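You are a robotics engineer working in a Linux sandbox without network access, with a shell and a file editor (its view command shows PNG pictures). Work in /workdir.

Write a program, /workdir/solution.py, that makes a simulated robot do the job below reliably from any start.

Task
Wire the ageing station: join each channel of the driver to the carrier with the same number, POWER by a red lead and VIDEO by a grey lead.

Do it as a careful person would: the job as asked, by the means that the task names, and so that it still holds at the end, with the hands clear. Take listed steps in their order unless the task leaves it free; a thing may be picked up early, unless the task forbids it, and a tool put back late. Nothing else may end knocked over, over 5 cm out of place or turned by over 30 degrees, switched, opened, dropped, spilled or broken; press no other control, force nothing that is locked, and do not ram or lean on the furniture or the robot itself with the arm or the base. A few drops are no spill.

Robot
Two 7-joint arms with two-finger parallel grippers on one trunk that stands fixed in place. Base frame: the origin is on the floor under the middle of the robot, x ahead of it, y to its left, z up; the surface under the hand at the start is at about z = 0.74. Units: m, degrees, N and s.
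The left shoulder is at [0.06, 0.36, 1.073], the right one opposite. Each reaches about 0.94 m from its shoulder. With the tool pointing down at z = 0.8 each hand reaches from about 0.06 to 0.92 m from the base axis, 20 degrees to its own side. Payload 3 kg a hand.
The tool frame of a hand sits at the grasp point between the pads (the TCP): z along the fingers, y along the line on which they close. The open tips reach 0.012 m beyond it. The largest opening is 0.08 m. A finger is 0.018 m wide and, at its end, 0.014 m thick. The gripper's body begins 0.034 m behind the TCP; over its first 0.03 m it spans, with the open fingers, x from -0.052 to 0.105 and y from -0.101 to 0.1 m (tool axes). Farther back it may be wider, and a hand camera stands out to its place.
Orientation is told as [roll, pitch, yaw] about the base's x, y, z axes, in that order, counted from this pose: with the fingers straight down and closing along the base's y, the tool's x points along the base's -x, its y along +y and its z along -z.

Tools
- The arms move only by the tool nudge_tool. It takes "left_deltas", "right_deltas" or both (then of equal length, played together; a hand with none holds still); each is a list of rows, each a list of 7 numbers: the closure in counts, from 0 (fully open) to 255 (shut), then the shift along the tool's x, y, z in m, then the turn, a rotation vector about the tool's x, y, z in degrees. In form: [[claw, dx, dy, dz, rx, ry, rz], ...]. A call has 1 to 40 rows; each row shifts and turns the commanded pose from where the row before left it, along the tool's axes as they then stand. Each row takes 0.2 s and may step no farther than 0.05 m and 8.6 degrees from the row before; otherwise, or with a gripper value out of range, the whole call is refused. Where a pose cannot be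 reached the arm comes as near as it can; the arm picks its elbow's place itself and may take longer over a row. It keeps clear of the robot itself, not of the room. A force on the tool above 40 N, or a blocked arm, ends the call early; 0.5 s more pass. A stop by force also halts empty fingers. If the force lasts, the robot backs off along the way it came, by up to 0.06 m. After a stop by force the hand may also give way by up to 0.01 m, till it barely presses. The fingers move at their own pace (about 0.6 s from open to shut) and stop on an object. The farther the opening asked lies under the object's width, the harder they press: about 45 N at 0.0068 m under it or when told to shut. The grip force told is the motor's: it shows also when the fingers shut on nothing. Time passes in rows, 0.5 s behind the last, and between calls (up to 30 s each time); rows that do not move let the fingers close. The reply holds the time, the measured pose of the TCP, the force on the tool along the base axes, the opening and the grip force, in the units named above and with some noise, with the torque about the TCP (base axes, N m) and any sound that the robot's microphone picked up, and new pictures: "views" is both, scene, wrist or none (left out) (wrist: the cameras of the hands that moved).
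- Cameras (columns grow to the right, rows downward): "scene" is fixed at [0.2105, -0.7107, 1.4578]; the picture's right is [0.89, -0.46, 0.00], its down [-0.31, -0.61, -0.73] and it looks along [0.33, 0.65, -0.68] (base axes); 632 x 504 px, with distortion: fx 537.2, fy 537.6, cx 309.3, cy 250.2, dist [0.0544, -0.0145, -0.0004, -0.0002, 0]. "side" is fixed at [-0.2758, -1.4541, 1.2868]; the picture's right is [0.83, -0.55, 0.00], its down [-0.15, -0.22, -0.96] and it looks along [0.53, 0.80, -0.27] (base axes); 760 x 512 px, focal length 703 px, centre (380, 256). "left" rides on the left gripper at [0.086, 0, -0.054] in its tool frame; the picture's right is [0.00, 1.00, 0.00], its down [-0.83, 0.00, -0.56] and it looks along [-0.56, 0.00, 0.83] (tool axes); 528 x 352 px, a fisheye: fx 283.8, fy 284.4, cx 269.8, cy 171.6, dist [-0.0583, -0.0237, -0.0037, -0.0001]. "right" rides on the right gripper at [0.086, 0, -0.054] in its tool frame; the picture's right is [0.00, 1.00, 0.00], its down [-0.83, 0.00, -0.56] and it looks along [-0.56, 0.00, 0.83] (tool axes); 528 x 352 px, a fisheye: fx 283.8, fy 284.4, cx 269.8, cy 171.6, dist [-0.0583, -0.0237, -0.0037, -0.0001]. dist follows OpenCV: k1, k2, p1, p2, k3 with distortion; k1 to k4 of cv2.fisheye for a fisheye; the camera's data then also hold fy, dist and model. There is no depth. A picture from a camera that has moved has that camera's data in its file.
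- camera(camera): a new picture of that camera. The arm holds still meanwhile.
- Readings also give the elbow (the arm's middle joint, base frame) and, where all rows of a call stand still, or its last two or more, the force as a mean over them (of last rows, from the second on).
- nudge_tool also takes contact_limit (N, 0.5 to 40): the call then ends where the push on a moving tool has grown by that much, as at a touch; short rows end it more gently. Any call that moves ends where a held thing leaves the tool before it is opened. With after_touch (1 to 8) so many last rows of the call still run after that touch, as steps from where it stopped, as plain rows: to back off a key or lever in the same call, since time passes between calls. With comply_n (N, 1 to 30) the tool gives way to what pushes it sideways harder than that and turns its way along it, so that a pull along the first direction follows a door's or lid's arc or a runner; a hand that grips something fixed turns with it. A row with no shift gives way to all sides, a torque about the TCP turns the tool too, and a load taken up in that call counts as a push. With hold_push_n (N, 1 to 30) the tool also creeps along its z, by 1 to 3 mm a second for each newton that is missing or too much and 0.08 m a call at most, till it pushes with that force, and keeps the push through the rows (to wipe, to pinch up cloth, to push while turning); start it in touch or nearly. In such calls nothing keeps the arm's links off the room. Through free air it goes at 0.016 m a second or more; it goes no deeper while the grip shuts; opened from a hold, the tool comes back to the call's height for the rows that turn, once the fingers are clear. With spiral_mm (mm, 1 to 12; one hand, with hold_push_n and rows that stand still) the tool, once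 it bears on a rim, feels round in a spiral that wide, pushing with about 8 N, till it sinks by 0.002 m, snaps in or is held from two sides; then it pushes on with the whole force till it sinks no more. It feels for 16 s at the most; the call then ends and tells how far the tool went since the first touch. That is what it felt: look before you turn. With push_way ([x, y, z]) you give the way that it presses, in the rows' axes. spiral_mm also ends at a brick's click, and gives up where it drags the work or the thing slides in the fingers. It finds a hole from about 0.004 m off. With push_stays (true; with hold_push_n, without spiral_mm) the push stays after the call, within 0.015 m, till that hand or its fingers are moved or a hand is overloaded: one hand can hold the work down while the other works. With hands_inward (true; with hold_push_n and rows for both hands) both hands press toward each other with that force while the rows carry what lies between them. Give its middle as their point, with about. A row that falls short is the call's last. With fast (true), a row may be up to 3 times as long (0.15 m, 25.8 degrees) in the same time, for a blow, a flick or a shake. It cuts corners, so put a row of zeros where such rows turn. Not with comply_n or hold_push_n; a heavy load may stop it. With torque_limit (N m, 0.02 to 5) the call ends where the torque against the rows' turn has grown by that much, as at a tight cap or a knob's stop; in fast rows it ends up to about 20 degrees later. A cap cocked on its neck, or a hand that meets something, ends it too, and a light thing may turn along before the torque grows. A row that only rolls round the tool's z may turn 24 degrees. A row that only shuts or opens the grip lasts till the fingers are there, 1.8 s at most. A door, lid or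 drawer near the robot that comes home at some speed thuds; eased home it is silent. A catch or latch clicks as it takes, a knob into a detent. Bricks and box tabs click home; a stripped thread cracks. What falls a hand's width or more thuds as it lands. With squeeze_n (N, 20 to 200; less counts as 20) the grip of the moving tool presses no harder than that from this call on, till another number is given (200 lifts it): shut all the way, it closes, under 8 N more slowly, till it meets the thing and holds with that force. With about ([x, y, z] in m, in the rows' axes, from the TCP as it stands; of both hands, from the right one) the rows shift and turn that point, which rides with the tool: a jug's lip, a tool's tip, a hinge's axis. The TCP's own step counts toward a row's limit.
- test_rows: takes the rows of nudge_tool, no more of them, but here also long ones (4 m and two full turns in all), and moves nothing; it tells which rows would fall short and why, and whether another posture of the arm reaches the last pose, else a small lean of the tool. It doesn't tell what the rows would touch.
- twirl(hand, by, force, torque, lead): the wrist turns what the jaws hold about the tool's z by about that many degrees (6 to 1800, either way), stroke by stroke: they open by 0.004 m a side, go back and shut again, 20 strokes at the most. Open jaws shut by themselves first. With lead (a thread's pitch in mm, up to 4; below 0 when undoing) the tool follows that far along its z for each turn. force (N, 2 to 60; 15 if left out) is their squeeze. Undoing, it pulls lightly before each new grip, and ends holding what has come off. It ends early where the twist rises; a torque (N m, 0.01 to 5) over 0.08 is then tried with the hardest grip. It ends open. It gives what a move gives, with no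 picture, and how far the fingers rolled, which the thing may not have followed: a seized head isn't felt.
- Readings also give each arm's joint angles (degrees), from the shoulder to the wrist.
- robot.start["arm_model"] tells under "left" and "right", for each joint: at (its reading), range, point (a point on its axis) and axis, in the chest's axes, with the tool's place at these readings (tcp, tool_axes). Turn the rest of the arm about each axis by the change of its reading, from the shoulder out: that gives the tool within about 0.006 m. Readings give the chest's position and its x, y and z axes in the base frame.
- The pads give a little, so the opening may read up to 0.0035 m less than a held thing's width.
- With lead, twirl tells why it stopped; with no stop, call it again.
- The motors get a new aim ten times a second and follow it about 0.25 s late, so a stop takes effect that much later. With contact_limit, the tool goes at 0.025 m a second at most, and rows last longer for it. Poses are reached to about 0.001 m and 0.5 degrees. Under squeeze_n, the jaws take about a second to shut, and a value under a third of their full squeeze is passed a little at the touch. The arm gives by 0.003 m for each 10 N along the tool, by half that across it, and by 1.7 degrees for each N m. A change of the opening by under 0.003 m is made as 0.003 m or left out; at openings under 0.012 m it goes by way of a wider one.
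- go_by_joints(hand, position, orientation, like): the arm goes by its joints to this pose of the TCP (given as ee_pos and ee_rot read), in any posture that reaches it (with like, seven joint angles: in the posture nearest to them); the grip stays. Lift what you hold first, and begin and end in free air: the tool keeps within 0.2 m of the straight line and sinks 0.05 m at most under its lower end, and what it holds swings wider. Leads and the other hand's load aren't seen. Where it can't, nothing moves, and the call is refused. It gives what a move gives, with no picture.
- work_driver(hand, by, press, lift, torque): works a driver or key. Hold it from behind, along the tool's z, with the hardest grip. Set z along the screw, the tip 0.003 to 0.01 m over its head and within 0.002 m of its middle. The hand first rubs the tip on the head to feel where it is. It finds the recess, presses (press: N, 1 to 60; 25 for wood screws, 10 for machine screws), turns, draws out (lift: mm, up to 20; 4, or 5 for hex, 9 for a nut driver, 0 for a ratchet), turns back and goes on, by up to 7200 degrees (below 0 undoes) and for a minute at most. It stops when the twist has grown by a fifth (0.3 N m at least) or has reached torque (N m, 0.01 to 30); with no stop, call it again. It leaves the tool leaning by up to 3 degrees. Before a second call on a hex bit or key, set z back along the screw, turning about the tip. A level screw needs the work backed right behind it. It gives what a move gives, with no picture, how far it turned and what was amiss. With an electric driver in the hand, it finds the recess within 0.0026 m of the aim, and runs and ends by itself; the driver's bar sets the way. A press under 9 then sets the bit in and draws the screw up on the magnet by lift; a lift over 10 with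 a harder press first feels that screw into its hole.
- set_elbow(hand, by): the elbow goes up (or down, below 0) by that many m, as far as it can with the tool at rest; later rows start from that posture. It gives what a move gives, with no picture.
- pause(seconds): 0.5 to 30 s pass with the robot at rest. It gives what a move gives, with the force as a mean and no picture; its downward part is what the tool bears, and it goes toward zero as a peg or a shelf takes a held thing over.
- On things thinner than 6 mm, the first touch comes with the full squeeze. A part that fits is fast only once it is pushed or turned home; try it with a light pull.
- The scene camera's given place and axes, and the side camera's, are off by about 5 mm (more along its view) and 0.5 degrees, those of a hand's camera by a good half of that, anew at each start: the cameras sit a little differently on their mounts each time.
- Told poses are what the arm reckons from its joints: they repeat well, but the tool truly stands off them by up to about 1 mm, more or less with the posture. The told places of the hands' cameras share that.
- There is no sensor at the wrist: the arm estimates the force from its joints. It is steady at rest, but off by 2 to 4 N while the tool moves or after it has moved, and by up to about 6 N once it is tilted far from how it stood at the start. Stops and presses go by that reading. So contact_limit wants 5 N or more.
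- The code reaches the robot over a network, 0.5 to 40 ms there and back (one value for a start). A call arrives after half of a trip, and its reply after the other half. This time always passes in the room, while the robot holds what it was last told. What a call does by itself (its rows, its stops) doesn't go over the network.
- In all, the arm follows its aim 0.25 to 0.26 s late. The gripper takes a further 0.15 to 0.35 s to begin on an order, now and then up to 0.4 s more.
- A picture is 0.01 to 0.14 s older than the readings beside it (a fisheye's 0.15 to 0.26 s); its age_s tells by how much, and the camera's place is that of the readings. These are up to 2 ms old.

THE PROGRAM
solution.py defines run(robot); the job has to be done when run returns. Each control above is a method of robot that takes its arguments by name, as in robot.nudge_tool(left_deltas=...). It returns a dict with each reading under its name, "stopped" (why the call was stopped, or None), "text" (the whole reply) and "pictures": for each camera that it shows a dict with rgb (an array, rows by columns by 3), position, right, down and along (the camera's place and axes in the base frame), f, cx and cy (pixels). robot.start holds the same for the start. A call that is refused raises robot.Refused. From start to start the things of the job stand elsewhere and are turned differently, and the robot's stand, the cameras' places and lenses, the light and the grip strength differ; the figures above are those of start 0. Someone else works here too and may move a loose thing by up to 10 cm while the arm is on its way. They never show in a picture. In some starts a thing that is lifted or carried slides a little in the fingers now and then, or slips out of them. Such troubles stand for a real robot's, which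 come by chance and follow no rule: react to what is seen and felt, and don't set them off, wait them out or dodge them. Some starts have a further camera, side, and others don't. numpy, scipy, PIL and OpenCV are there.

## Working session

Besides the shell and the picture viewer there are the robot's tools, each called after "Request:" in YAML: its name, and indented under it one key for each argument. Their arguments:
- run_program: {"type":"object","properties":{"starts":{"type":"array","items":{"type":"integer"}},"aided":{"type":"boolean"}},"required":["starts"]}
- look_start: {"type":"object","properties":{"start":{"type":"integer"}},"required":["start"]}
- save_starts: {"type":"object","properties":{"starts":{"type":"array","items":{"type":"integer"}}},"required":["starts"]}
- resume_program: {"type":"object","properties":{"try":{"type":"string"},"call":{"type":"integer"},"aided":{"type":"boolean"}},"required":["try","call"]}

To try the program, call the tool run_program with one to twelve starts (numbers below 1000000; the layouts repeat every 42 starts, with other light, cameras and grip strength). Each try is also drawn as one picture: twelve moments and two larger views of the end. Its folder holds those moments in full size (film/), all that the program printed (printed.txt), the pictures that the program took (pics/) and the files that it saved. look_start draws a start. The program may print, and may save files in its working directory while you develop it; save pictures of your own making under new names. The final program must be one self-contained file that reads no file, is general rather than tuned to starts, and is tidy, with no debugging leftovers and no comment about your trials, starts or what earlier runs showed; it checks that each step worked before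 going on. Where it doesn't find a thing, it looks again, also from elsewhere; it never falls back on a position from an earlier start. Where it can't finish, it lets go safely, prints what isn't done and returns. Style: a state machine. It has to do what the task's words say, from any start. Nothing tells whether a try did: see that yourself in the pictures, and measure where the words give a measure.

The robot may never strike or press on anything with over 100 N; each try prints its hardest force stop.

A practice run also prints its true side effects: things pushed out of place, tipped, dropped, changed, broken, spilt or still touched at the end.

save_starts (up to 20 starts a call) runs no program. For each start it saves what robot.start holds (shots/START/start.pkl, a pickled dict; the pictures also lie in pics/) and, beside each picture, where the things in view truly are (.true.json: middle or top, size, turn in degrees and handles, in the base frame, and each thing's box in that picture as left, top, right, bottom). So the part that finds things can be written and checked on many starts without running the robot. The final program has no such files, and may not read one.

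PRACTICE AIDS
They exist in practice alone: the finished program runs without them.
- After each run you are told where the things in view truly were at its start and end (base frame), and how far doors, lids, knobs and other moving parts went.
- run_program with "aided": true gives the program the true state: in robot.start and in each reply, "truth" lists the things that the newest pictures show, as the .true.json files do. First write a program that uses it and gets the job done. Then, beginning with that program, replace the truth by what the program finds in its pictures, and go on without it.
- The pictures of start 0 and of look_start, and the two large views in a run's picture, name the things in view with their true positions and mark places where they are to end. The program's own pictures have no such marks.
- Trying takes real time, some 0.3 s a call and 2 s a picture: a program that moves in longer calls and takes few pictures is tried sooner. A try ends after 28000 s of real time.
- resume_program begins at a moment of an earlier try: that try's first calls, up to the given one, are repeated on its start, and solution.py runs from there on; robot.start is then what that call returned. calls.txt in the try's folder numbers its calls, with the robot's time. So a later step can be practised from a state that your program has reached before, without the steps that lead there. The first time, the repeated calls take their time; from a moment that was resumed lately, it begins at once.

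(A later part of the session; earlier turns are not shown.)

```bash
cd /workdir; cat src/a_model.py src/b_view.py src/c_hand.py
```

```text
"""Wire the ageing station: driver channel n to carrier n, POWER in red and VIDEO in grey.

The hand cameras find the row of boxes and are calibrated on its sockets. After that all
geometry is in the rig frame: its origin lies on the bench under the middle of the driver's
front, x runs into the sockets, y to the left and z up. Lengths are in m, angles in degrees.
"""
import functools
import itertools
from dataclasses import dataclass

import cv2
import numpy as np
from scipy import ndimage, optimize
from scipy.spatial.transform import Rotation

# ---------------------------------------------------------------- the things of the job

COLOURS = RED, GREY = "red", "grey"
BENCH_HEIGHT = 0.74
SOCKET_HEIGHT = 0.036
BOX_HEIGHT, BOX_DEPTH = 0.054, 0.11
SCREEN_HEIGHT, SCREEN_SETBACK = 0.058, 0.05
DRIVER_HALF_WIDTH, CARRIER_HALF_WIDTH = 0.126, 0.046
CARRIER_Y = (0.302, 0.192, -0.192, -0.302)
CHANNEL_Y = (0.09, 0.03, -0.03, -0.09)

# A plug's frame sits in the middle of its body, with x toward the tip.
BODY_HALF = {RED: np.array([0.014, 0.006, 0.006]), GREY: np.array([0.014, 0.008, 0.006])}
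TIP_HALF = {RED: np.array([0.00475, 0.00275, 0.00275]), GREY: np.array([0.006, 0.00625, 0.004])}
BOOT_END = 0.024
SEATED_X = -0.0125
CORD_LENGTH, CORD_RADIUS = 0.33, 0.002
CELL = 0.001


@dataclass(frozen=True)
class Socket:
    channel: int
    colour: str
    on_driver: bool

    @property
    def y(self):
        centre, half_gap = (CHANNEL_Y, 0.015) if self.on_driver else (CARRIER_Y, 0.022)
        return centre[self.channel] + (half_gap if self.colour == RED else -half_gap)

    @property
    def mate(self):
        return Socket(self.channel, self.colour, not self.on_driver)

    def __str__(self):
        box = "driver channel" if self.on_driver else "carrier"
        return f"{box} {self.channel + 1} {'POWER' if self.colour == RED else 'VIDEO'}"


SOCKETS = [Socket(*key) for key in itertools.product(range(4), (RED, GREY), (True, False))]
LINKS = [socket for socket in SOCKETS if socket.on_driver]
BOXES = ([((0, -DRIVER_HALF_WIDTH, 0), (BOX_DEPTH, DRIVER_HALF_WIDTH, BOX_HEIGHT))]
         + [((setback, y - CARRIER_HALF_WIDTH, 0), (BOX_DEPTH, y + CARRIER_HALF_WIDTH, top))
            for y in CARRIER_Y
            for setback, top in ((0, BOX_HEIGHT), (SCREEN_SETBACK, SCREEN_HEIGHT))])

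# ---------------------------------------------------------------- the robot

FULL_OPENING = 0.08
FINGER_REACH, FINGER_HALF_WIDTH, FINGER_THICKNESS = 0.012, 0.009, 0.014
CAMERA_IN_TOOL = np.array([0.086, 0.0, -0.054])
CAMERA_LEAN = 34.0
CAMERA_BOX = (0.075, -0.016, -0.07), (0.1, 0.016, -0.047)
WRIST_BEHIND_TCP, WRIST_REACH = 0.207, 0.785
FINGERS_DOWN = np.diag([-1.0, 1.0, -1.0, 1.0])


def gripper_boxes(opening):
    """The two pads, the fingers above them, the palm and the camera, in the tool frame."""
    boxes = []
    for half, inner, outer, top, bottom in ((FINGER_HALF_WIDTH, 0, FINGER_THICKNESS, -0.005, FINGER_REACH),
                                            (0.0105, 0.003, 0.021, -0.015, -0.005),
                                            (0.0105, 0.003, 0.027, -0.034, -0.013)):
        for side in (1, -1):
            low, high = sorted(side * (opening / 2 + np.array([inner, outer])))
            boxes.append(((-half, low, top), (half, high, bottom)))
    return boxes + [((-0.016, -0.101, -0.06), (0.016, 0.101, -0.034)),
                    ((-0.022, -0.101, -0.06), (0.022, 0.101, -0.042)),
                    ((-0.052, -0.03, -0.07), (-0.028, 0.03, -0.043))]


# ---------------------------------------------------------------- geometry

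def pose(position=(0, 0, 0), yaw=0.0, pitch=0.0, roll=0.0):
    matrix = np.eye(4)
    matrix[:3, :3] = Rotation.from_euler("xyz", [roll, pitch, yaw], degrees=True).as_matrix()
    matrix[:3, 3] = position
    return matrix


def tool_pose(position=(0, 0, 0), yaw=0.0, pitch=0.0, roll=0.0):
    return pose(position, yaw, pitch, roll) @ FINGERS_DOWN


def angles(matrix):
    """Yaw, pitch and roll of a pose."""
    return Rotation.from_matrix(matrix[:3, :3]).as_euler("xyz", degrees=True)[::-1]


def shifted(matrix, by):
    moved = matrix.copy()
    moved[:3, 3] += by
    return moved


def at_height(matrix, z):
    return shifted(matrix, (0, 0, z - matrix[2, 3]))


def apply(matrix, points):
    return np.asarray(points) @ matrix[:3, :3].T + matrix[:3, 3]


def separation(a, b):
    """Distance and angle between two poses."""
    turn = Rotation.from_matrix(a[:3, :3].T @ b[:3, :3]).magnitude()
    return np.linalg.norm(a[:3, 3] - b[:3, 3]), np.degrees(turn)


def grid(*axes):
    """All points with a coordinate from each axis; axes of one value are dropped."""
    return np.squeeze(np.stack(np.meshgrid(*axes, indexing="ij"), -1))


def corners(low, high):
    return np.array(list(itertools.product(*zip(low, high))), float)


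def ramp(value, zero, one):
    return np.clip((value - zero) / (one - zero), 0, 1)


# ---------------------------------------------------------------- pictures

@functools.lru_cache(maxsize=4)
def fisheye_rays(shape, fx, fy, cx, cy, dist):
    """The unit ray of each pixel, in the camera's axes."""
    rows, columns = np.indices(shape)
    x, y = (columns - cx) / fx, (rows - cy) / fy
    radius = np.hypot(x, y) + 1e-9
    table = np.linspace(0, 1.3, 400)
    angle = np.interp(radius, table * np.polyval([*dist[::-1], 1], table ** 2), table)
    scale = np.sin(angle) / radius
    return np.stack([x * scale, y * scale, np.cos(angle)], -1).astype(np.float32)


def disc(radius):
    return cv2.getStructuringElement(cv2.MORPH_ELLIPSE, (2 * radius + 1, 2 * radius + 1))


class View:
    """A hand camera's picture, with the camera's pose in the rig frame."""

    FIELD = 0.95

    def __init__(self, picture, hand):
        self.rgb = picture["rgb"].astype(np.float32)
        self.focal = np.array([picture["f"], picture["fy"]])
        self.centre = np.array([picture["cx"], picture["cy"]])
        self.dist = tuple(picture["dist"])
        self.told = np.eye(4)
        axes = np.transpose([picture["right"], picture["down"], picture["along"]])
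        self.told[:3, :3] = Rotation.from_matrix(axes).as_matrix()
        self.told[:3, 3] = picture["position"]
        self.opening = hand.opening
        self.tool = hand.pose
        self.place(hand.frame, hand.mount)

    def place(self, frame, mount):
        self.pose = np.linalg.inv(frame) @ self.told @ mount
        self.position = self.pose[:3, 3]

    def project(self, points):
        """Column and row of each point; far outside the picture if the lens doesn't see it."""
        local = (np.asarray(points) - self.position) @ self.pose[:3, :3]
        radius = np.hypot(local[..., 0], local[..., 1]) + 1e-9
        angle = np.arctan2(radius, local[..., 2])
        scale = angle * np.polyval([*self.dist[::-1], 1], angle ** 2) / radius
        pixels = local[..., :2] * scale[..., None] * self.focal + self.centre
        return np.where(angle[..., None] < self.FIELD, pixels, -1e3)

    @staticmethod
    def read(image, pixels):
        flat = pixels.reshape(-1, 2).astype(np.float32)
        block = np.resize(flat, (len(flat) // 1024 + 1, 1024, 2))
        values = cv2.remap(image, block, None, cv2.INTER_LINEAR)
        values = values.reshape(-1, *image.shape[2:])[:len(flat)]
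        return values.reshape(pixels.shape[:-1] + image.shape[2:])

    def sample(self, image, points):
        return self.read(image, self.project(points))

    def shows(self, points):
        pixels = self.project(points)
        return np.all((pixels >= 0) & (pixels <= np.subtract(self.rgb.shape[1::-1], 1)))

    def rays(self):
        local = fisheye_rays(self.rgb.shape[:2], *self.focal, *self.centre, self.dist)
        return local @ self.pose[:3, :3].T.astype(np.float32)

    def covered_by(self, boxes, frame=np.eye(4), margin=0.002):
        """The pixels that look at any of these boxes, each given by two corners in a frame."""
        slopes = 1 / (np.moveaxis(self.rays @ np.float32(frame[:3, :3]), -1, 0).copy() + 1e-7)
        origin = apply(np.linalg.inv(frame), self.position)
        covered = False
        for low, high in boxes:
            first = np.float32(low - origin - margin)[:, None, None] * slopes
            second = np.float32(high - origin + margin)[:, None, None] * slopes
            enter, leave = np.minimum(first, second).max(0), np.maximum(first, second).min(0)
            covered = covered | ((enter < leave) & (leave > 0))
        return covered

    def warmth(self):
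        """About -0.45 on the green bench, 0 on grey and 0.45 on red."""
        smooth = cv2.GaussianBlur(self.rgb, (0, 0), 0.5)
        return (smooth[..., 0] - smooth[..., 1]) / (smooth[..., 0] + smooth[..., 1] + 2)


    def layers(self):
        """How surely each pixel shows a red lead, a grey lead and the bare bench, and whether it
        tells at all: the boxes, the gripper and the floor beyond the bench don't."""
        hidden = (self.covered_by(BOXES) | self.covered_by(gripper_boxes(self.opening), self.tool)
                  | (self.rays @ self.pose[:3, 2] < np.cos(self.FIELD)))
        red, solid = ramp(self.warmth, 0.05, 0.3), ramp(self.warmth, -0.27, -0.08)
        floor = cv2.morphologyEx(np.uint8((solid > 0.5) | hidden), cv2.MORPH_OPEN, disc(24))
        telling = ~hidden & ~cv2.dilate(floor & ~hidden, disc(2)).astype(bool)
        bench_light = np.median(self.rgb[telling & (solid < 0.5), 0])
        solid = solid * ramp(self.rgb[..., 0], bench_light, 2 * bench_light)
        grey = np.minimum(solid, 1 - cv2.dilate(red, disc(2)))
        return np.float32(np.dstack([red, grey, 1 - solid, telling]) * telling[..., None])

    def soft_layers(self):
        return cv2.GaussianBlur(self.layers, (0, 0), 1.0)

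# ---------------------------------------------------------------- the hands

class Hand:
    """One arm. It takes and tells poses in the rig frame, as its own camera has measured it."""

    def __init__(self, robot, name):
        self.robot, self.name = robot, name
        self.side = 1 if name == "left" else -1
        self.frame = pose((0, 0, BENCH_HEIGHT))
        self.mount = np.eye(4)
        self.carrier_offsets = np.zeros((4, 3))
        self.note(robot.start)
        self.base_aim = self.base_pose
        self.claw = self.counts(self.opening)
        chest = np.array(robot.start["chest position"])
        self.shoulder = chest + robot.start["arm_model"][name]["point"][1]
        self.home = tool_pose(self.shoulder + (0.36, 0.16 * self.side, -0.02))

    @staticmethod
    def counts(opening):
        return int(np.clip(round(255 * (1 - opening / FULL_OPENING)), 0, 255))

    def note(self, reply):
        roll, pitch, yaw = reply[f"{self.name}_ee_rot"]
        self.base_pose = tool_pose(reply[f"{self.name}_ee_pos"], yaw, pitch, roll)
        self.force = np.array(reply[f"{self.name}_wrist_force"]) @ self.frame[:3, :3]
        self.opening = reply[f"{self.name}_gripper_width"]
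        self.snapped = "snap" in reply["text"]

    @property
    def pose(self):
        return np.linalg.inv(self.frame) @ self.base_pose

    @property
    def aim(self):
        return np.linalg.inv(self.frame) @ self.base_aim

    def socket_position(self, socket):
        offset = 0 if socket.on_driver else self.carrier_offsets[socket.channel]
        return np.array([0, socket.y, SOCKET_HEIGHT]) + offset

    def spare_reach(self, tool):
        """How much farther the arm could stretch at this pose of the tool."""
        wrist = apply(self.frame @ tool, (0, 0, -WRIST_BEHIND_TCP))
        return WRIST_REACH - np.linalg.norm(wrist - self.shoulder)

    def move(self, *waypoints, step=0.04, turn=8.0, opening=None, rest=0, **options):
        """Go through the waypoints in straight lines. Tells whether nothing stopped the hand."""
        if opening is not None:
            self.claw = self.counts(opening)
        path = [self.base_aim]
        for waypoint in waypoints:
            start, goal = path[-1], self.frame @ waypoint
            distance, angle = separation(start, goal)
            count = int(np.ceil(max(distance / step, angle / turn, 1e-6) - 1e-9))
            spin = Rotation.from_matrix(start[:3, :3].T @ goal[:3, :3]).as_rotvec()
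            for share in np.arange(1, count + 1) / count:
                between = shifted(start, share * (goal - start)[:3, 3])
                between[:3, :3] = start[:3, :3] @ Rotation.from_rotvec(share * spin).as_matrix()
                path.append(between)
        path += path[-1:] * rest
        return all(self.play(path[i:i + 41], options) for i in range(0, len(path) - 1, 40))

    def play(self, path, options):
        rows = []
        for before, after in zip(path, path[1:]):
            delta = np.linalg.inv(before) @ after
            spin = Rotation.from_matrix(delta[:3, :3]).as_rotvec(degrees=True)
            rows.append([self.claw, *map(float, delta[:3, 3]), *map(float, spin)])
        reply = self.robot.nudge_tool(**{f"{self.name}_deltas": rows}, **options)
        self.note(reply)
        self.base_aim = self.base_pose if reply["stopped"] else path[-1]
        return not reply["stopped"]

    def travel(self, *waypoints, tolerance=0.003, **options):
        """Move through free air and make sure that the hand has arrived."""
        for _ in range(3):
            if not self.move(*waypoints, **options):
                return False
            distance, angle = separation(self.pose, waypoints[-1])
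            if distance < tolerance and angle < 1.5:
                return True
            self.base_aim, waypoints = self.base_pose, waypoints[-1:]
        return False

    def fly(self, goal, **options):
        """Go to a pose by a way that stays above the boxes and the leads."""
        height = max(0.11, min(self.aim[2, 3], goal[2, 3]))
        way = [at_height(end, height) for end in (self.aim, goal) if end[2, 3] < height]
        return self.travel(*way, goal, **options)

    def park(self):
        if separation(self.base_pose, self.home)[0] > 0.01:
            self.fly(np.linalg.inv(self.frame) @ self.home, tolerance=0.01)

    def look(self):
        """A picture, once the arm has been still for longer than the picture is old."""
        self.note(self.robot.pause(seconds=0.6))
        return View(self.robot.camera(camera=self.name)["pictures"][self.name], self)

    def look_at(self, target, distance, tilt, lead=0.0, yaw=0.0, roll=0.0):
        """Look at a point along a line tilted from the vertical, with the camera's axis a further
        `lead` ahead. Where the arm is too short for that, the line is tilted more."""
        for tilt in np.arange(tilt, 66, 3.0):
            sight = pose(yaw=yaw, pitch=-tilt)[:3, 2]
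            goal = tool_pose(target + distance * sight, yaw, CAMERA_LEAN - tilt - lead, roll)
            goal = goal @ pose(-CAMERA_IN_TOOL)
            if self.spare_reach(goal) > 0:
                self.fly(goal, opening=FULL_OPENING)
                return self.look()
        return None
```

```bash
cd /workdir; cat src/h_job.py src/z_dev.py
```

```text
# ---------------------------------------------------------------- the job

# Views of the sockets: y, tilt of the line of sight, lead of the camera's axis, yaw and roll.
SOCKET_VIEWS = ((0.30, 54, 4, 0, 0), (0.25, 50, -11, 0, 0), (0.19, 52, 2, -25, 0), (0.19, 52, 2, 25, 0),
                (0.12, 50, 4, 0, 18), (0.12, 50, 4, 0, -18), (0.05, 54, 4, 0, 0), (-0.03, 54, 4, 0, 0))
CARRY_HEIGHT = 0.062
GOOD_GRASP = 9.0
TRIES_PER_PLUG, TRIES_IN_ALL = 10, 70


class Wiring:
    """The state machine. Each state is a method that does one step and returns the next state."""

    def __init__(self, robot):
        self.robot = robot
        self.hands = [Hand(robot, "left"), Hand(robot, "right")]
        self.hand = self.hands[0]
        self.seated = set()
        self.loose = []
        self.partner_places = {}
        self.views, self.surveyed = [], (0, 0)
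        self.plug = self.socket = self.grasp = self.held = self.relief = None
        self.tries = self.all_tries = self.pushes = self.pulls = self.overviews = 0

    def run(self):
        state = self.locate
        while state:
            state = state()

    def use(self, hand):
        for other in self.hands:
            if other is not hand:
                other.park()
        self.hand = hand

    # ------------------------------------------------------------ looking

    def locate(self):
        views = [View(self.robot.start["pictures"][hand.name], hand) for hand in self.hands]
        rig, score = locate_rig(views)
        for hand in self.hands:
            hand.frame = hand.frame @ rig
        return self.calibrate

    def calibrate(self):
        for hand in self.hands:
            self.use(hand)
            views = [hand.look_at(np.array([0, hand.side * y, SOCKET_HEIGHT]), 0.14, *how)
                     for y, *how in SOCKET_VIEWS]
            calibrate(hand, [view for view in views if view])
        return self.overview

    def look_down(self, y):
        return self.hand.look_at(np.array([-0.125, y, 0]), 0.29, 1, 13)

    def look_across(self, y):
        return self.hand.look_at(np.array([-0.1, y, 0]), 0.3, 42, 3)

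    def overview(self):
        """Look at the whole bench, each hand at its own side."""
        self.overviews += 1
        views = []
        for hand in sorted(self.hands, key=lambda hand: hand is not self.hand):
            self.use(hand)
            views += [self.look_down(hand.side * y) for y in (0.06, 0.22, 0.38)]
            views += [self.look_across(hand.side * y) for y in (0.32, 0.12)]
        self.take_in(views, -0.5, 0.5)
        self.surveyed = (0, 0)
        return self.choose

    def survey(self):
        """Look at the chosen plug and its surroundings from three sides."""
        y = self.plug.position[1]
        side = np.sign(self.hand.aim[1, 3] - y)
        views = [self.look_down(y + 0.13 * side), self.look_across(y), self.look_down(y - 0.13 * side)]
        self.take_in(views, y - 0.2, y + 0.2)
        self.surveyed = (y - 0.06, y + 0.06)
        return self.choose

    def take_in(self, views, low, high):
        self.views = [view for view in views if view]
        found = find_plugs(self.views, low, high)
        for plug in found:
            plug.cord = trace_cord(self.views, plug)
        self.loose = found + [
            old for old in self.loose if not low + 0.03 < old.position[1] < high - 0.03
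            and all(new.colour != old.colour or separation(new.pose, old.pose)[0] > 0.03 for new in found)]

    # ------------------------------------------------------------ choosing

    def leads(self):
        """The pairs of plugs that share a cord; a seated plug comes first in its pair."""
        @functools.lru_cache(maxsize=None)
        def cost(first, second):
            if second.socket:
                return np.inf
            if first.socket:
                apart = np.linalg.norm(second.position - self.partner_places.get(first.socket, first.position))
            else:
                apart = max(np.linalg.norm(second.position - first.position) - 0.05, 0)
            return min(join_cost(first.cord, second.cord), 14) + min(apart / 0.02, 10)

        ends = [Plug.seated_in(socket) for socket in self.seated if socket.mate not in self.seated]
        for plug in ends:
            plug.cord = trace_cord(self.views, plug)
        return [pair for colour in COLOURS
                for pair in pair_up([plug for plug in ends + self.loose if plug.colour == colour], cost)[1]]

    def is_surveyed(self, plug):
        return self.surveyed[0] < plug.position[1] < self.surveyed[1]

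    def choose(self):
        if len(self.seated) == len(SOCKETS):
            return self.finish
        self.tries, self.all_tries = self.tries + 1, self.all_tries + 0.5
        if self.tries > 2 * TRIES_PER_PLUG or self.all_tries > TRIES_IN_ALL:
            return self.finish
        if len(self.loose) + len(self.seated) != len(SOCKETS) and not self.overviews:
            return self.overview
        leads = self.leads()
        begun = [lead for lead in leads if lead[0].socket]
        if begun:
            self.socket, self.plug = begun[0][0].socket.mate, begun[0][1]
        else:
            outlook = plan_order(leads, [link for link in LINKS if {link, link.mate} & self.seated])
            if not outlook:
                return self.overview
            lead, link = min(outlook, key=lambda job: outlook[job] - self.is_surveyed(first_move(*job)[1]))
            _, self.plug, self.socket = first_move(lead, link)
            self.partner_places[self.socket] = lead[lead[0] is self.plug].position
        places = [tool_pose(place) for place in (self.plug.position, (0, self.socket.y, SOCKET_HEIGHT))]
        self.use(max(self.hands, key=lambda hand: min(map(hand.spare_reach, places))
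                     + 0.03 * (hand is self.hand)))
        return self.approach if self.is_surveyed(self.plug) else self.survey

    # ------------------------------------------------------------ picking up

    def plan(self):
        others = [plug for plug in self.loose if separation(plug.pose, self.plug.pose)[0] > 0.007]
        self.relief = Relief(self.views, self.plug, others, self.seated)
        self.grasp = plan_plug_grasp(self.relief, self.hand, self.plug.settled(), self.socket)
        return self.grasp and self.grasp.cost < GOOD_GRASP + 4 * self.pulls

    def hover(self):
        return self.hand.fly(shifted(self.grasp.tool, (0, 0, 0.06)), opening=self.grasp.opening)

    def approach(self):
        """Go above the plug, and see from there whether it still lies as it did."""
        self.surveyed = (0, 0)
        if self.plan():
            self.hover()
            view = self.hand.look()
        else:
            view = self.hand.look_at(self.plug.position, 0.17, 30, 12)
        close = neighbours(self.plug, self.loose)
        if match_in(view, self.plug) < 0.6:
            return self.choose
        self.views.append(view)
        self.plug = fit_plug(self.views, self.plug, close)
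        return self.pick if self.plan() else self.pull_free

    def take(self, width):
        """Go down and close the fingers. Tells whether they hold something of this width."""
        hand, tool = self.hand, self.grasp.tool
        hand.travel(shifted(tool, (0, 0, 0.06)), opening=self.grasp.opening)
        hand.move(shifted(tool, (0, 0, 0.025)), step=0.02)
        if hand.move(tool, step=0.005, contact_limit=9) or hand.pose[2, 3] < tool[2, 3] + 0.001:
            hand.move(rest=2, opening=0)
            if -0.0022 < hand.opening - width < 0.0003:
                return True
            hand.move(rest=2, opening=self.grasp.opening)
        hand.travel(shifted(tool, (0, 0, 0.07)))
        return False

    def pick(self):
        if not self.take(2 * BODY_HALF[self.plug.colour][1]):
            return self.choose
        self.held = as_held(self.hand.pose, self.plug.settled())
        self.hand.look()
        self.pushes = 0
        return self.carry

    def pull_free(self):
        """Draw a plug that can't be gripped where it lies to a free spot, by its own cord."""
        self.pulls += 1
        self.plug.cord = trace_cord(self.views, self.plug)
        self.grasp = plan_cord_grasp(self.relief, self.hand, self.plug)
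        if self.grasp and self.hover() and self.take(2 * CORD_RADIUS):
            hand = self.hand
            spot = free_spot(self.relief, self.plug.colour, self.plug.position, avoid=0.025)
            turn = np.clip(-self.plug.heading, -45, 45)
            goal = spot @ pose(yaw=self.plug.heading + turn) @ np.linalg.inv(self.plug.settled().pose) @ hand.aim
            goal = at_height(goal, hand.aim[2, 3])
            hand.move(*(shifted(end, (0, 0, 0.008)) for end in (hand.aim, goal)), shifted(goal, (0, 0, 0.003)),
                      step=0.01, turn=4, contact_limit=10)
            self.let_go()
        return self.choose

    def let_go(self):
        self.hand.move(rest=2, opening=max(self.hand.opening + 0.007, 0.014))
        self.hand.travel(shifted(self.hand.aim, (0, 0, 0.06)), step=0.015)

    # ------------------------------------------------------------ plugging in

    def tool_for(self, x, z=None):
        """The tool's pose that holds the plug square to its socket, this far from home."""
        place = self.hand.socket_position(self.socket) + (SEATED_X + x, 0, 0)
        return (pose(place) if z is None else at_height(pose(place), z)) @ np.linalg.inv(self.held)

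    def holds_plug(self):
        return self.hand.opening > 2 * BODY_HALF[self.plug.colour][1] - 0.003

    def carry(self):
        hand = self.hand
        ahead = self.tool_for(-0.045, CARRY_HEIGHT)
        lifted = at_height(hand.aim, ahead[2, 3])
        clear = shifted(lifted, (min(ahead[0, 3] - lifted[0, 3], 0), 0, 0))
        arrived = hand.move(lifted, clear, ahead, self.tool_for(-0.035), step=0.01, turn=4, contact_limit=10)
        if not self.holds_plug():
            self.let_go()
            return self.choose
        if not arrived:
            return self.put_down
        hand.look()
        return self.insert

    def depth(self):
        """How far the held plug still is from home, below 0."""
        return (self.hand.pose @ self.held)[0, 3] - self.hand.socket_position(self.socket)[0] - SEATED_X

    def insert(self):
        hand = self.hand
        self.pushes += 1
        rim = -2 * TIP_HALF[self.plug.colour][0]
        hand.travel(self.tool_for(rim - 0.006), step=0.006)
        idle = hand.force
        for x in np.arange(rim + 0.003, 0.022, 0.002):
            hand.move(self.tool_for(x), step=0.002)
            push = (idle - hand.force)[0]
            if hand.snapped:
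                return self.release
            if push > 33 or push > 12 and self.depth() < rim + 0.003 or not self.holds_plug():
                break
        hand.look()
        hand.move(self.tool_for(-0.035), step=0.004)
        hand.look()
        return self.put_down

    def release(self):
        hand = self.hand
        self.seated.add(self.socket)
        self.loose = [plug for plug in self.loose if separation(plug.pose, self.plug.pose)[0] > 0.007]
        self.tries = self.pulls = self.overviews = 0
        hand.move(hand.pose, rest=1)
        beside = [np.sign(other.y - self.socket.y) for other in self.seated
                  if 0 < abs(other.y - self.socket.y) < 0.035]
        hand.move(rest=2, opening=hand.opening + (0.009, 0.006, 0.0042)[len(beside)])
        away = shifted(hand.aim, (0, -0.001 * sum(beside), 0))
        hand.travel(away, shifted(away, (0, 0, 0.05)), step=0.01)
        return self.choose

    def put_down(self):
        spot = free_spot(self.relief, self.plug.colour, self.plug.position)
        tool = shifted(spot, (0, 0, 0.002)) @ np.linalg.inv(self.held)
        self.hand.move(at_height(tool, self.hand.aim[2, 3]), tool, step=0.01, turn=4, contact_limit=8)
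        self.let_go()
        return self.choose

    # ------------------------------------------------------------ ending

    def finish(self):
        for hand in self.hands:
            hand.park()
        for socket in SOCKETS:
            if socket not in self.seated:
                print(f"Not done: no plug in {socket}.")


def run(robot):
    Wiring(robot).run()


import json, time, pickle
def _plain(o):
    if isinstance(o, dict): return {k: _plain(v) for k, v in o.items() if k != 'rgb'}
    if isinstance(o, (list, tuple)): return [_plain(v) for v in o]
    if isinstance(o, np.ndarray): return o.tolist()
    if isinstance(o, np.generic): return o.item()
    return o
NOTES = []
def note(*a): NOTES.append(' '.join(map(str, a)))
def pl(p): return '%s(%d,%d,%.1f y%d p%d r%d m%.2f)' % (p.colour[0], *(p.position * 1000), *angles(p.pose), p.match)
def ps(m): return '(%.1f,%.1f,%.1f y%.1f p%.1f r%.1f)' % (*(m[:3, 3] * 1000), *angles(m))
def sk(s): return ('D' if s.on_driver else 'C') + str(s.channel + 1) + s.colour[0]
class Recorder:
    def __init__(self, robot):
        self._r = robot; self.start = robot.start; self.Refused = robot.Refused
        self.log = [('start', {}, _plain(robot.start))]; self.time = 0
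    def __getattr__(self, name):
        def call(**k):
            o = getattr(self._r, name)(**k)
            self.log.append((name, _plain(k), {a: b for a, b in _plain(o).items() if a != 'text'} | {'text': ' '.join(l for l in o['text'].split('\n') if 'heard' in l or 'spiral' in l or 'felt' in l)}))
            self.time = o.get('time', self.time)
            if o.get('stopped'): note('     STOP', len(self.log) - 1, o['stopped'])
            if 'heard' in o['text'] and 'snap' not in o['text']: note('     HEARD', len(self.log) - 1, self.log[-1][2]['text'])
            return o
        return call
HOOK = None
def run(robot):
    np.set_printoptions(precision=4, suppress=True, linewidth=200)
    rec = Recorder(robot)
    w = Wiring(rec); state = w.locate; counts = {}
    try:
        while state:
            n0, t0, name = len(rec.log), time.process_time(), state.__name__
            if HOOK: HOOK(w, name, n0)
            counts[name] = counts.get(name, 0) + 1
            state = state()
            h = w.hand; info = ''
            if name in ('overview', 'survey'): info = '%d+%d ' % (len(w.loose), len(w.seated)) + ' '.join(pl(p) for p in sorted(w.loose, key=lambda p: -p.position[1]) if name == 'overview' or abs(p.position[1] - np.mean(w.surveyed)) < 0.2)
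            if name == 'choose' and w.plug: info = '%s %s -> %s' % (h.name, pl(w.plug), sk(w.socket))
            if name in ('approach', 'pull_free'): info = pl(w.plug) + (' grasp %s o%.0f c%.1f' % (ps(w.grasp.tool @ FINGERS_DOWN), w.grasp.opening * 1000, w.grasp.cost) if w.grasp else ' no grasp')
            if name in ('pick', 'align') and w.held is not None: info = 'w%.1f held %s' % (h.opening * 1000, ps(FINGERS_DOWN @ w.held))
            if name in ('insert', 'feel'):
                R = [r for r in rec.log[n0:] if r[0] == 'nudge_tool']
                info = 'F ' + ' '.join('%.0f' % -r[2][h.name + '_wrist_force'][0] for r in R) + ' depth %.1f dev %s' % (w.depth() * 1000, ((h.pose - h.aim)[1:3, 3] * 1000).round(1))
            note('%d-%d t%.0f cpu%.0f %s: %s' % (n0, len(rec.log) - 1, rec.time, time.process_time() - t0, name, info))
    finally:
        print('seated', len(w.seated), {k: v for k, v in counts.items() if k not in ('locate', 'calibrate', 'choose', 'release', 'finish')})
        if not hasattr(type(robot), 'replay'):
            json.dump(rec.log, open('log.json', 'w'))
            open('notes.txt', 'w').write('\n'.join(NOTES) + '\n')
```

```bash
cd /workdir; cat src/d_rig.py src/e_survey.py src/f_cord.py
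```

```text
# ---------------------------------------------------------------- finding the boxes

def top_pattern(x, y):
    """Where the tops of the boxes are red (POWER labels) and where they are blue."""
    red, blue = np.zeros(x.shape, bool), np.zeros(x.shape, bool)
    for socket in SOCKETS:
        if socket.colour == RED:
            red |= (abs(x - 0.009) < 0.005) & (abs(y - socket.y) < 0.014)
    for centre in CHANNEL_Y:
        blue |= (abs(x - 0.032) < 0.014) & (abs(y - centre) < 0.027) & (abs(y - centre) > 0.006)
    for centre in CARRIER_Y:
        top = (abs(x - 0.026) < 0.026) & (abs(y - centre) < CARRIER_HALF_WIDTH)
        blue |= top & ~((abs(x - 0.032) < 0.014) & (abs(y - centre) < 0.02)) & ~red
    return np.dstack([red, 0.6 * blue]).astype(np.float32)


def locate_rig(views):
    """The rig's pose in the frame of these views, and how well its pattern fits (up to 1)."""
    cell = 0.002
    xs, ys = np.arange(0.4, 1.05, cell), np.arange(-0.75, 0.75, cell)
    points = grid(xs, ys, [BOX_HEIGHT])
    total, weight = 0, 1e-6
    for view in views:
        smooth = cv2.GaussianBlur(view.rgb, (0, 0), 0.8)
        blueness = smooth[..., 2] / (smooth[..., 1] + 4)
        layers = np.dstack([ramp(view.warmth, 0.06, 0.25), 0.6 * ramp(blueness, 1.05, 1.2),
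                            np.ones_like(blueness)])
        nearness = np.linalg.norm(points - view.position, axis=-1, keepdims=True) ** -4
        seen = view.sample(layers, points) * nearness
        total, weight = total + seen[..., :2], weight + seen[..., 2:]
    top = (total / weight).astype(np.float32)
    offsets = grid(np.arange(-45, 46) * cell, np.arange(-190, 191) * cell, [0])
    best = (0, None)
    for yaw in np.arange(-8, 8.1, 0.5):
        local = apply(pose(yaw=-yaw), offsets)
        pattern = cv2.GaussianBlur(top_pattern(local[..., 0], local[..., 1]), (0, 0), 1)
        fit = cv2.matchTemplate(top, pattern, cv2.TM_CCOEFF_NORMED)
        _, score, _, (column, row) = cv2.minMaxLoc(fit)
        if score > best[0]:
            best = (score, pose((xs[row + 45], ys[column + 190], 0), yaw))
    return best[1], best[0]


HOLE_CELL = 0.0002


@functools.lru_cache(maxsize=2)
def hole_pattern(colour):
    reach = 32 if colour == RED else 46
    z, y = np.mgrid[-34:35, -reach:reach + 1] * HOLE_CELL
    hole = np.hypot(y, z) < 0.0035 if colour == RED else (abs(y) < 0.007) & (abs(z) < 0.0048)
    return cv2.GaussianBlur(1 - hole.astype(np.float32), (0, 0), 1.5)


def find_hole(view, colour, expected, search):
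    """Where the socket's dark opening shows on the plane of the front, or None."""
    pattern = hole_pattern(colour)
    margin = round(search / HOLE_CELL)
    up, across = ((np.arange(n + 2 * margin) - n // 2 - margin) * HOLE_CELL for n in pattern.shape)
    points = expected + grid([0], across, up).swapaxes(0, 1)
    sight = expected - view.position
    if sight[0] < 0.55 * np.linalg.norm(sight) or not view.shows(points):
        return None
    fit = cv2.matchTemplate(view.sample(view.rgb, points).mean(-1), pattern, cv2.TM_CCOEFF_NORMED)
    row, column = np.unravel_index(fit.argmax(), fit.shape)
    if fit.max() < 0.72 or not (0 < row < 2 * margin and 0 < column < 2 * margin):
        return None
    peak = [index - margin + (a - c) / (2 * (a - 2 * b + c) - 1e-9) for index, (a, b, c) in
            ((column, fit[row, column - 1:column + 2]), (row, fit[row - 1:row + 2, column]))]
    return expected + np.array([0, *peak]) * HOLE_CELL


def calibrate(hand, views):
    """Fit the camera's mount, the rig frame and the carriers' places to the sockets in the views.
    Tells how many sockets agree with the fit."""
    first_frame = hand.frame
    spread = np.array([0.003] * 3 + [0.3] * 3 + [0.01] * 3 + [2.0] + [0.0015] * 8)

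    def adopt(values):
        values = values * spread
        hand.mount = pose(values[:3], *values[3:6])
        hand.frame = first_frame @ pose(values[6:9], values[9])
        hand.carrier_offsets[:, :2] = values[10:].reshape(4, 2)
        for view in views:
            view.place(hand.frame, hand.mount)

    def errors(values):
        adopt(values)
        misses = [view.project(hand.socket_position(socket)) - pixel for view, socket, pixel in seen]
        return np.concatenate([*misses, 0.4 * values])

    values = np.zeros(len(spread))
    for search in (0.014, 0.004):
        adopt(values)
        holes = [(view, socket, find_hole(view, socket.colour, hand.socket_position(socket), search))
                 for view in views for socket in SOCKETS]
        seen = [(view, socket, view.project(hole)) for view, socket, hole in holes if hole is not None]
        values = optimize.least_squares(errors, values, loss="soft_l1", f_scale=0.7).x
    misses = errors(values)[:2 * len(seen)].reshape(-1, 2)
    return int((np.linalg.norm(misses, axis=1) < 1.5).sum())



# ---------------------------------------------------------------- finding plugs and cords

def miss_distance(origins, rays, centre, half):
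    """How far each ray passes from a box; below 0 where it goes through. Coordinates come first."""
    one, two = [1, 2, 0], [2, 0, 1]
    offset = origins - np.reshape(centre, (3, 1))
    moment = offset[one] * rays[two] - offset[two] * rays[one]
    width = abs(rays[one]) * half[two, None] + abs(rays[two]) * half[one, None]
    return ((abs(moment) - width) / np.sqrt(1.0001 - rays ** 2)).max(0)


@dataclass(eq=False)
class Plug:
    colour: str
    pose: np.ndarray
    match: float = 0.0
    socket: Socket = None
    cord: tuple = None

    @classmethod
    def seated_in(cls, socket):
        return cls(socket.colour, pose((SEATED_X, socket.y, SOCKET_HEIGHT)), socket=socket)

    def settled(self):
        """The same plug, laid flat on the bench if it is seen to be nearly so."""
        _, pitch, _ = angles(self.pose)
        height = BODY_HALF[self.colour][2]
        flat = self.position[2] < height + 0.0019 and abs(pitch) < 6
        place = (*self.position[:2], height) if flat else self.position - (0, 0, 0.0007)
        return Plug(self.colour, pose(place, self.heading, 0 if flat else pitch), self.match)

    @property
    def position(self):
        return self.pose[:3, 3]

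    @property
    def heading(self):
        return np.degrees(np.arctan2(self.pose[1, 0], self.pose[0, 0]))

    @property
    def parts(self):
        """Middle and half size of the body, the boot, the root of the cord and the tip."""
        body, tip = BODY_HALF[self.colour], TIP_HALF[self.colour]
        return [((0, 0, 0), body), ((-0.019, 0, 0), np.array([0.005, 0.003, 0.003])),
                ((-0.028, 0, 0), np.array([0.004, 0.0017, 0.0017])), ((body[0] + tip[0], 0, 0), tip)]

    def misses(self, origins, rays):
        """For each part, how far each ray passes from it."""
        axes = self.pose[:3, :3].T
        local = axes @ np.atleast_2d(origins - self.position).T, axes @ rays.T
        return np.array([miss_distance(*local, *part) for part in self.parts])

    def pixels(self, view, margin):
        """The flat indices of the pixels that look at the plug or within a margin of it."""
        rays, sight = view.rays.reshape(-1, 3), self.position - view.position
        near = np.flatnonzero(rays @ np.float32(sight) > np.sqrt(max(sight @ sight - 0.038 ** 2, 0)))
        return near[self.misses(view.position, rays[near]).min(0) < margin]


@functools.lru_cache(maxsize=None)
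def body_pattern(colour, heading):
    """Weights that sum to 1 over a plug's body and to -0.6 over a ring around it."""
    steps = np.arange(-22, 23) * CELL
    local = abs(apply(pose(yaw=-heading), grid(steps, steps, [0]))[..., :2])
    outside = (local - BODY_HALF[colour][:2]).max(-1)
    body, ring = ramp(outside, 0.0005, -0.0005), ramp(abs(outside - 0.003), 0.0025, 0.0015)
    return np.float32(body / body.sum() - 0.6 * ring / ring.sum())


def occupancy(views, points, without=None):
    """How surely each point lies in something red, and in something grey: two views must show
    that colour there and none the bench. What the plug `without` explains is left out."""
    shown, clear = 0, 0
    for view in views:
        layers = view.layers.copy()
        if without:
            layers.reshape(-1, 4)[without.pixels(view, 0.002), COLOURS.index(without.colour)] = 0
        sample = view.sample(layers, points)
        shown, clear = shown + sample[..., :2], np.maximum(clear, sample[..., 2:3])
    return np.clip(np.minimum(shown - 1, 1 - clear), 0, 1)


def fit_plug(views, guess, others=()):
    """The plug whose outline best explains all the views, starting from a guess."""
    own = COLOURS.index(guess.colour)
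    rows = []
    for view in views:
        near = guess.pixels(view, 0.006)
        layers, rays = view.layers.reshape(-1, 4)[near], view.rays.reshape(-1, 3)[near]
        other = cv2.dilate(view.layers[..., 1 - own], disc(2)).ravel()[near]
        pixel = np.linalg.norm(guess.position - view.position) / view.focal[0]
        table = np.column_stack([np.tile([*view.position, pixel], (len(near), 1)), rays, layers[:, own]])
        usable = (layers[:, 3] > 0) & (other < 0.4)
        for plug in others:
            usable &= (plug.misses(view.position, rays).min(0) > 0.001) | (layers[:, own] < 0.5)
        rows.append(table[usable])
    table = np.vstack(rows)
    origins, pixel, rays, seen = table[:, :3], table[:, 3], table[:, 4:7], table[:, 7]
    spread = np.array([0.004, 0.004, 0.003, 10, 6, 5, 0.3])

    def outline(values):
        *shift, yaw, pitch, roll, swell = values * spread
        plug = Plug(guess.colour, guess.pose @ pose(shift, yaw, pitch, roll))
        cover = ramp(plug.misses(origins, rays) / pixel - swell, 1.2, -1.2)
        plastic, metal = cover[:3].max(0), cover[3] * (guess.colour == GREY)
        return plug, np.clip(seen, np.maximum(plastic, metal / 2), np.maximum(plastic, metal)), cover[0]

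    def errors(values):
        return np.append(outline(values)[1] - seen, values)

    plug, model, body = outline(optimize.least_squares(errors, 0 * spread, max_nfev=12, ftol=1e-3).x)
    lacking, extra = np.maximum(model - seen, 0).sum(), np.maximum(seen - model, 0).sum()
    plug.match = (body.sum() - 2 * lacking - 0.3 * extra) / (body.sum() + 20)
    return plug


def match_in(view, plug):
    """The share of the plug's outline in which this view shows a lead."""
    _, _, bench, telling = view.layers.reshape(-1, 4)[plug.pixels(view, 0)].sum(0)
    return 1 - bench / (telling + 1)


def find_plugs(views, low, high):
    """The loose plugs between two values of y."""
    xs, ys = np.arange(-0.32, 0.14, CELL), np.arange(low - 0.03, high + 0.03, CELL)
    levels = np.arange(0.003, 0.025, 0.003)
    solid = occupancy(views, grid(xs, ys, levels))
    columns = np.minimum(solid[:, :, :-2], solid[:, :, 2:])
    headings = np.arange(0, 180, 10)
    found = []
    for index, colour in enumerate(COLOURS):
        footprint = columns[..., index].max(-1)
        fits = np.array([cv2.filter2D(footprint, -1, body_pattern(colour, heading))
                         for heading in headings])
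        best = fits.max(0)
        peaks = np.argwhere((best > 0.45) & (best == cv2.dilate(best, disc(7))))
        for row, column in peaks:
            filled = columns[row, column, :, index]
            place = xs[row], ys[column], levels[1:][np.argmax(filled >= 0.8 * filled.max())]
            heading = headings[fits[:, row, column].argmax()]
            found += [fit_plug(views, Plug(colour, pose(place, heading + flip))) for flip in (0, 180)]
    plugs = []
    for plug in sorted(found, key=lambda plug: -plug.match):
        if plug.match > 0.3 and low < plug.position[1] < high and not any(
                other.colour == plug.colour
                and np.all(abs(apply(np.linalg.inv(other.pose), plug.position)) < (0.02, 0.01, 0.02))
                for other in plugs):
            plugs.append(plug)
    for index in 2 * list(range(len(plugs))):
        close = neighbours(plugs[index], plugs)
        if close:
            plugs[index] = fit_plug(views, plugs[index], close)
    return plugs


def neighbours(plug, plugs):
    return [other for other in plugs if other is not plug and other.colour == plug.colour
            and np.linalg.norm(other.position - plug.position) < 0.038]


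CORD_STEP = 0.005


def cord_misfit(views, colour, points):
    """0 where all views put a cord of this colour, 1 where one of them denies it."""
    red, grey, bench, telling = np.moveaxis([view.sample(view.soft_layers, points) for view in views], -1, 0)
    own = (red if colour == RED else grey).sum(0)
    doubt = 0.45 * ramp(own, 2, 0) + 0.55 * ramp(own - 0.4 * telling.sum(0), 0, -1)
    return np.maximum(bench.max(0), doubt)


def trace_cord(views, plug, beam=400):
    """The likeliest courses of the plug's half of its cord: their points, and their costs."""
    turns = np.radians(grid([-22, -13, -6, 0, 6, 13, 22], [-9, 0, 9]).reshape(-1, 2))
    paths = apply(plug.pose, [[(-BOOT_END, 0, 0)]])
    courses = np.array([[np.radians(plug.heading + 180), np.arcsin(-plug.pose[2, 0])]])
    costs = np.zeros(1)
    for _ in range(round(CORD_LENGTH / 2 / CORD_STEP)):
        parents = np.repeat(np.arange(len(costs)), len(turns))
        courses = (courses[:, None] + turns).reshape(-1, 2)
        costs = (costs[:, None] + (turns ** 2) @ (2.0, 4.0)).ravel()
        yaw, climb = courses.T
        way = np.column_stack([np.cos(yaw) * np.cos(climb), np.sin(yaw) * np.cos(climb), np.sin(climb)])
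        ends = paths[parents, -1] + CORD_STEP * way
        landed = ends[:, 2] < CORD_RADIUS
        ends[landed, 2], courses[landed, 1] = CORD_RADIUS, 0
        costs += cord_misfit(views, plug.colour, ends) + 3 * ends[:, 2]
        order = np.argsort(costs)
        cells = np.round(np.column_stack([ends / (0.003, 0.003, 0.004), courses / (0.17, 0.3)]))
        kept = order[np.sort(np.unique(cells[order] @ 300.0 ** np.arange(5), return_index=True)[1])[:beam]]
        paths = np.concatenate([paths[parents[kept]], ends[kept, None]], axis=1)
        courses, costs = courses[kept], costs[kept]
    return paths, costs - costs[0]


def join_cost(first, second):
    """How badly two traced halves make one cord; near 0 if they do."""
    (paths_a, costs_a), (paths_b, costs_b) = first, second
    ways_a, ways_b = ((paths[:, -1] - paths[:, -2]) / CORD_STEP for paths in (paths_a, paths_b))
    gap = paths_b[None, :, -1] - paths_a[:, None, -1]
    along = np.sum(gap * ways_a[:, None], -1)
    across = np.linalg.norm(gap - along[..., None] * ways_a[:, None], axis=-1)
    bend = np.linalg.norm(ways_a[:, None] + ways_b, axis=-1)
    return np.min(costs_a[:, None] + costs_b + across / 0.004 + abs(along) / 0.008 + 2 * bend)


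def pair_up(ends, cost):
    """The cheapest way to join these ends two by two: its cost, and the pairs."""
    if len(ends) < 2:
        return 15.0 * len(ends), []
    first, *rest = ends
    total, pairs = pair_up(rest, cost)
    best = total + 15.0, pairs
    for other in rest:
        if cost(first, other) < 30:
            total, pairs = pair_up([end for end in rest if end is not other], cost)
            if total + cost(first, other) < best[0]:
                best = total + cost(first, other), [(first, other), *pairs]
    return best
```

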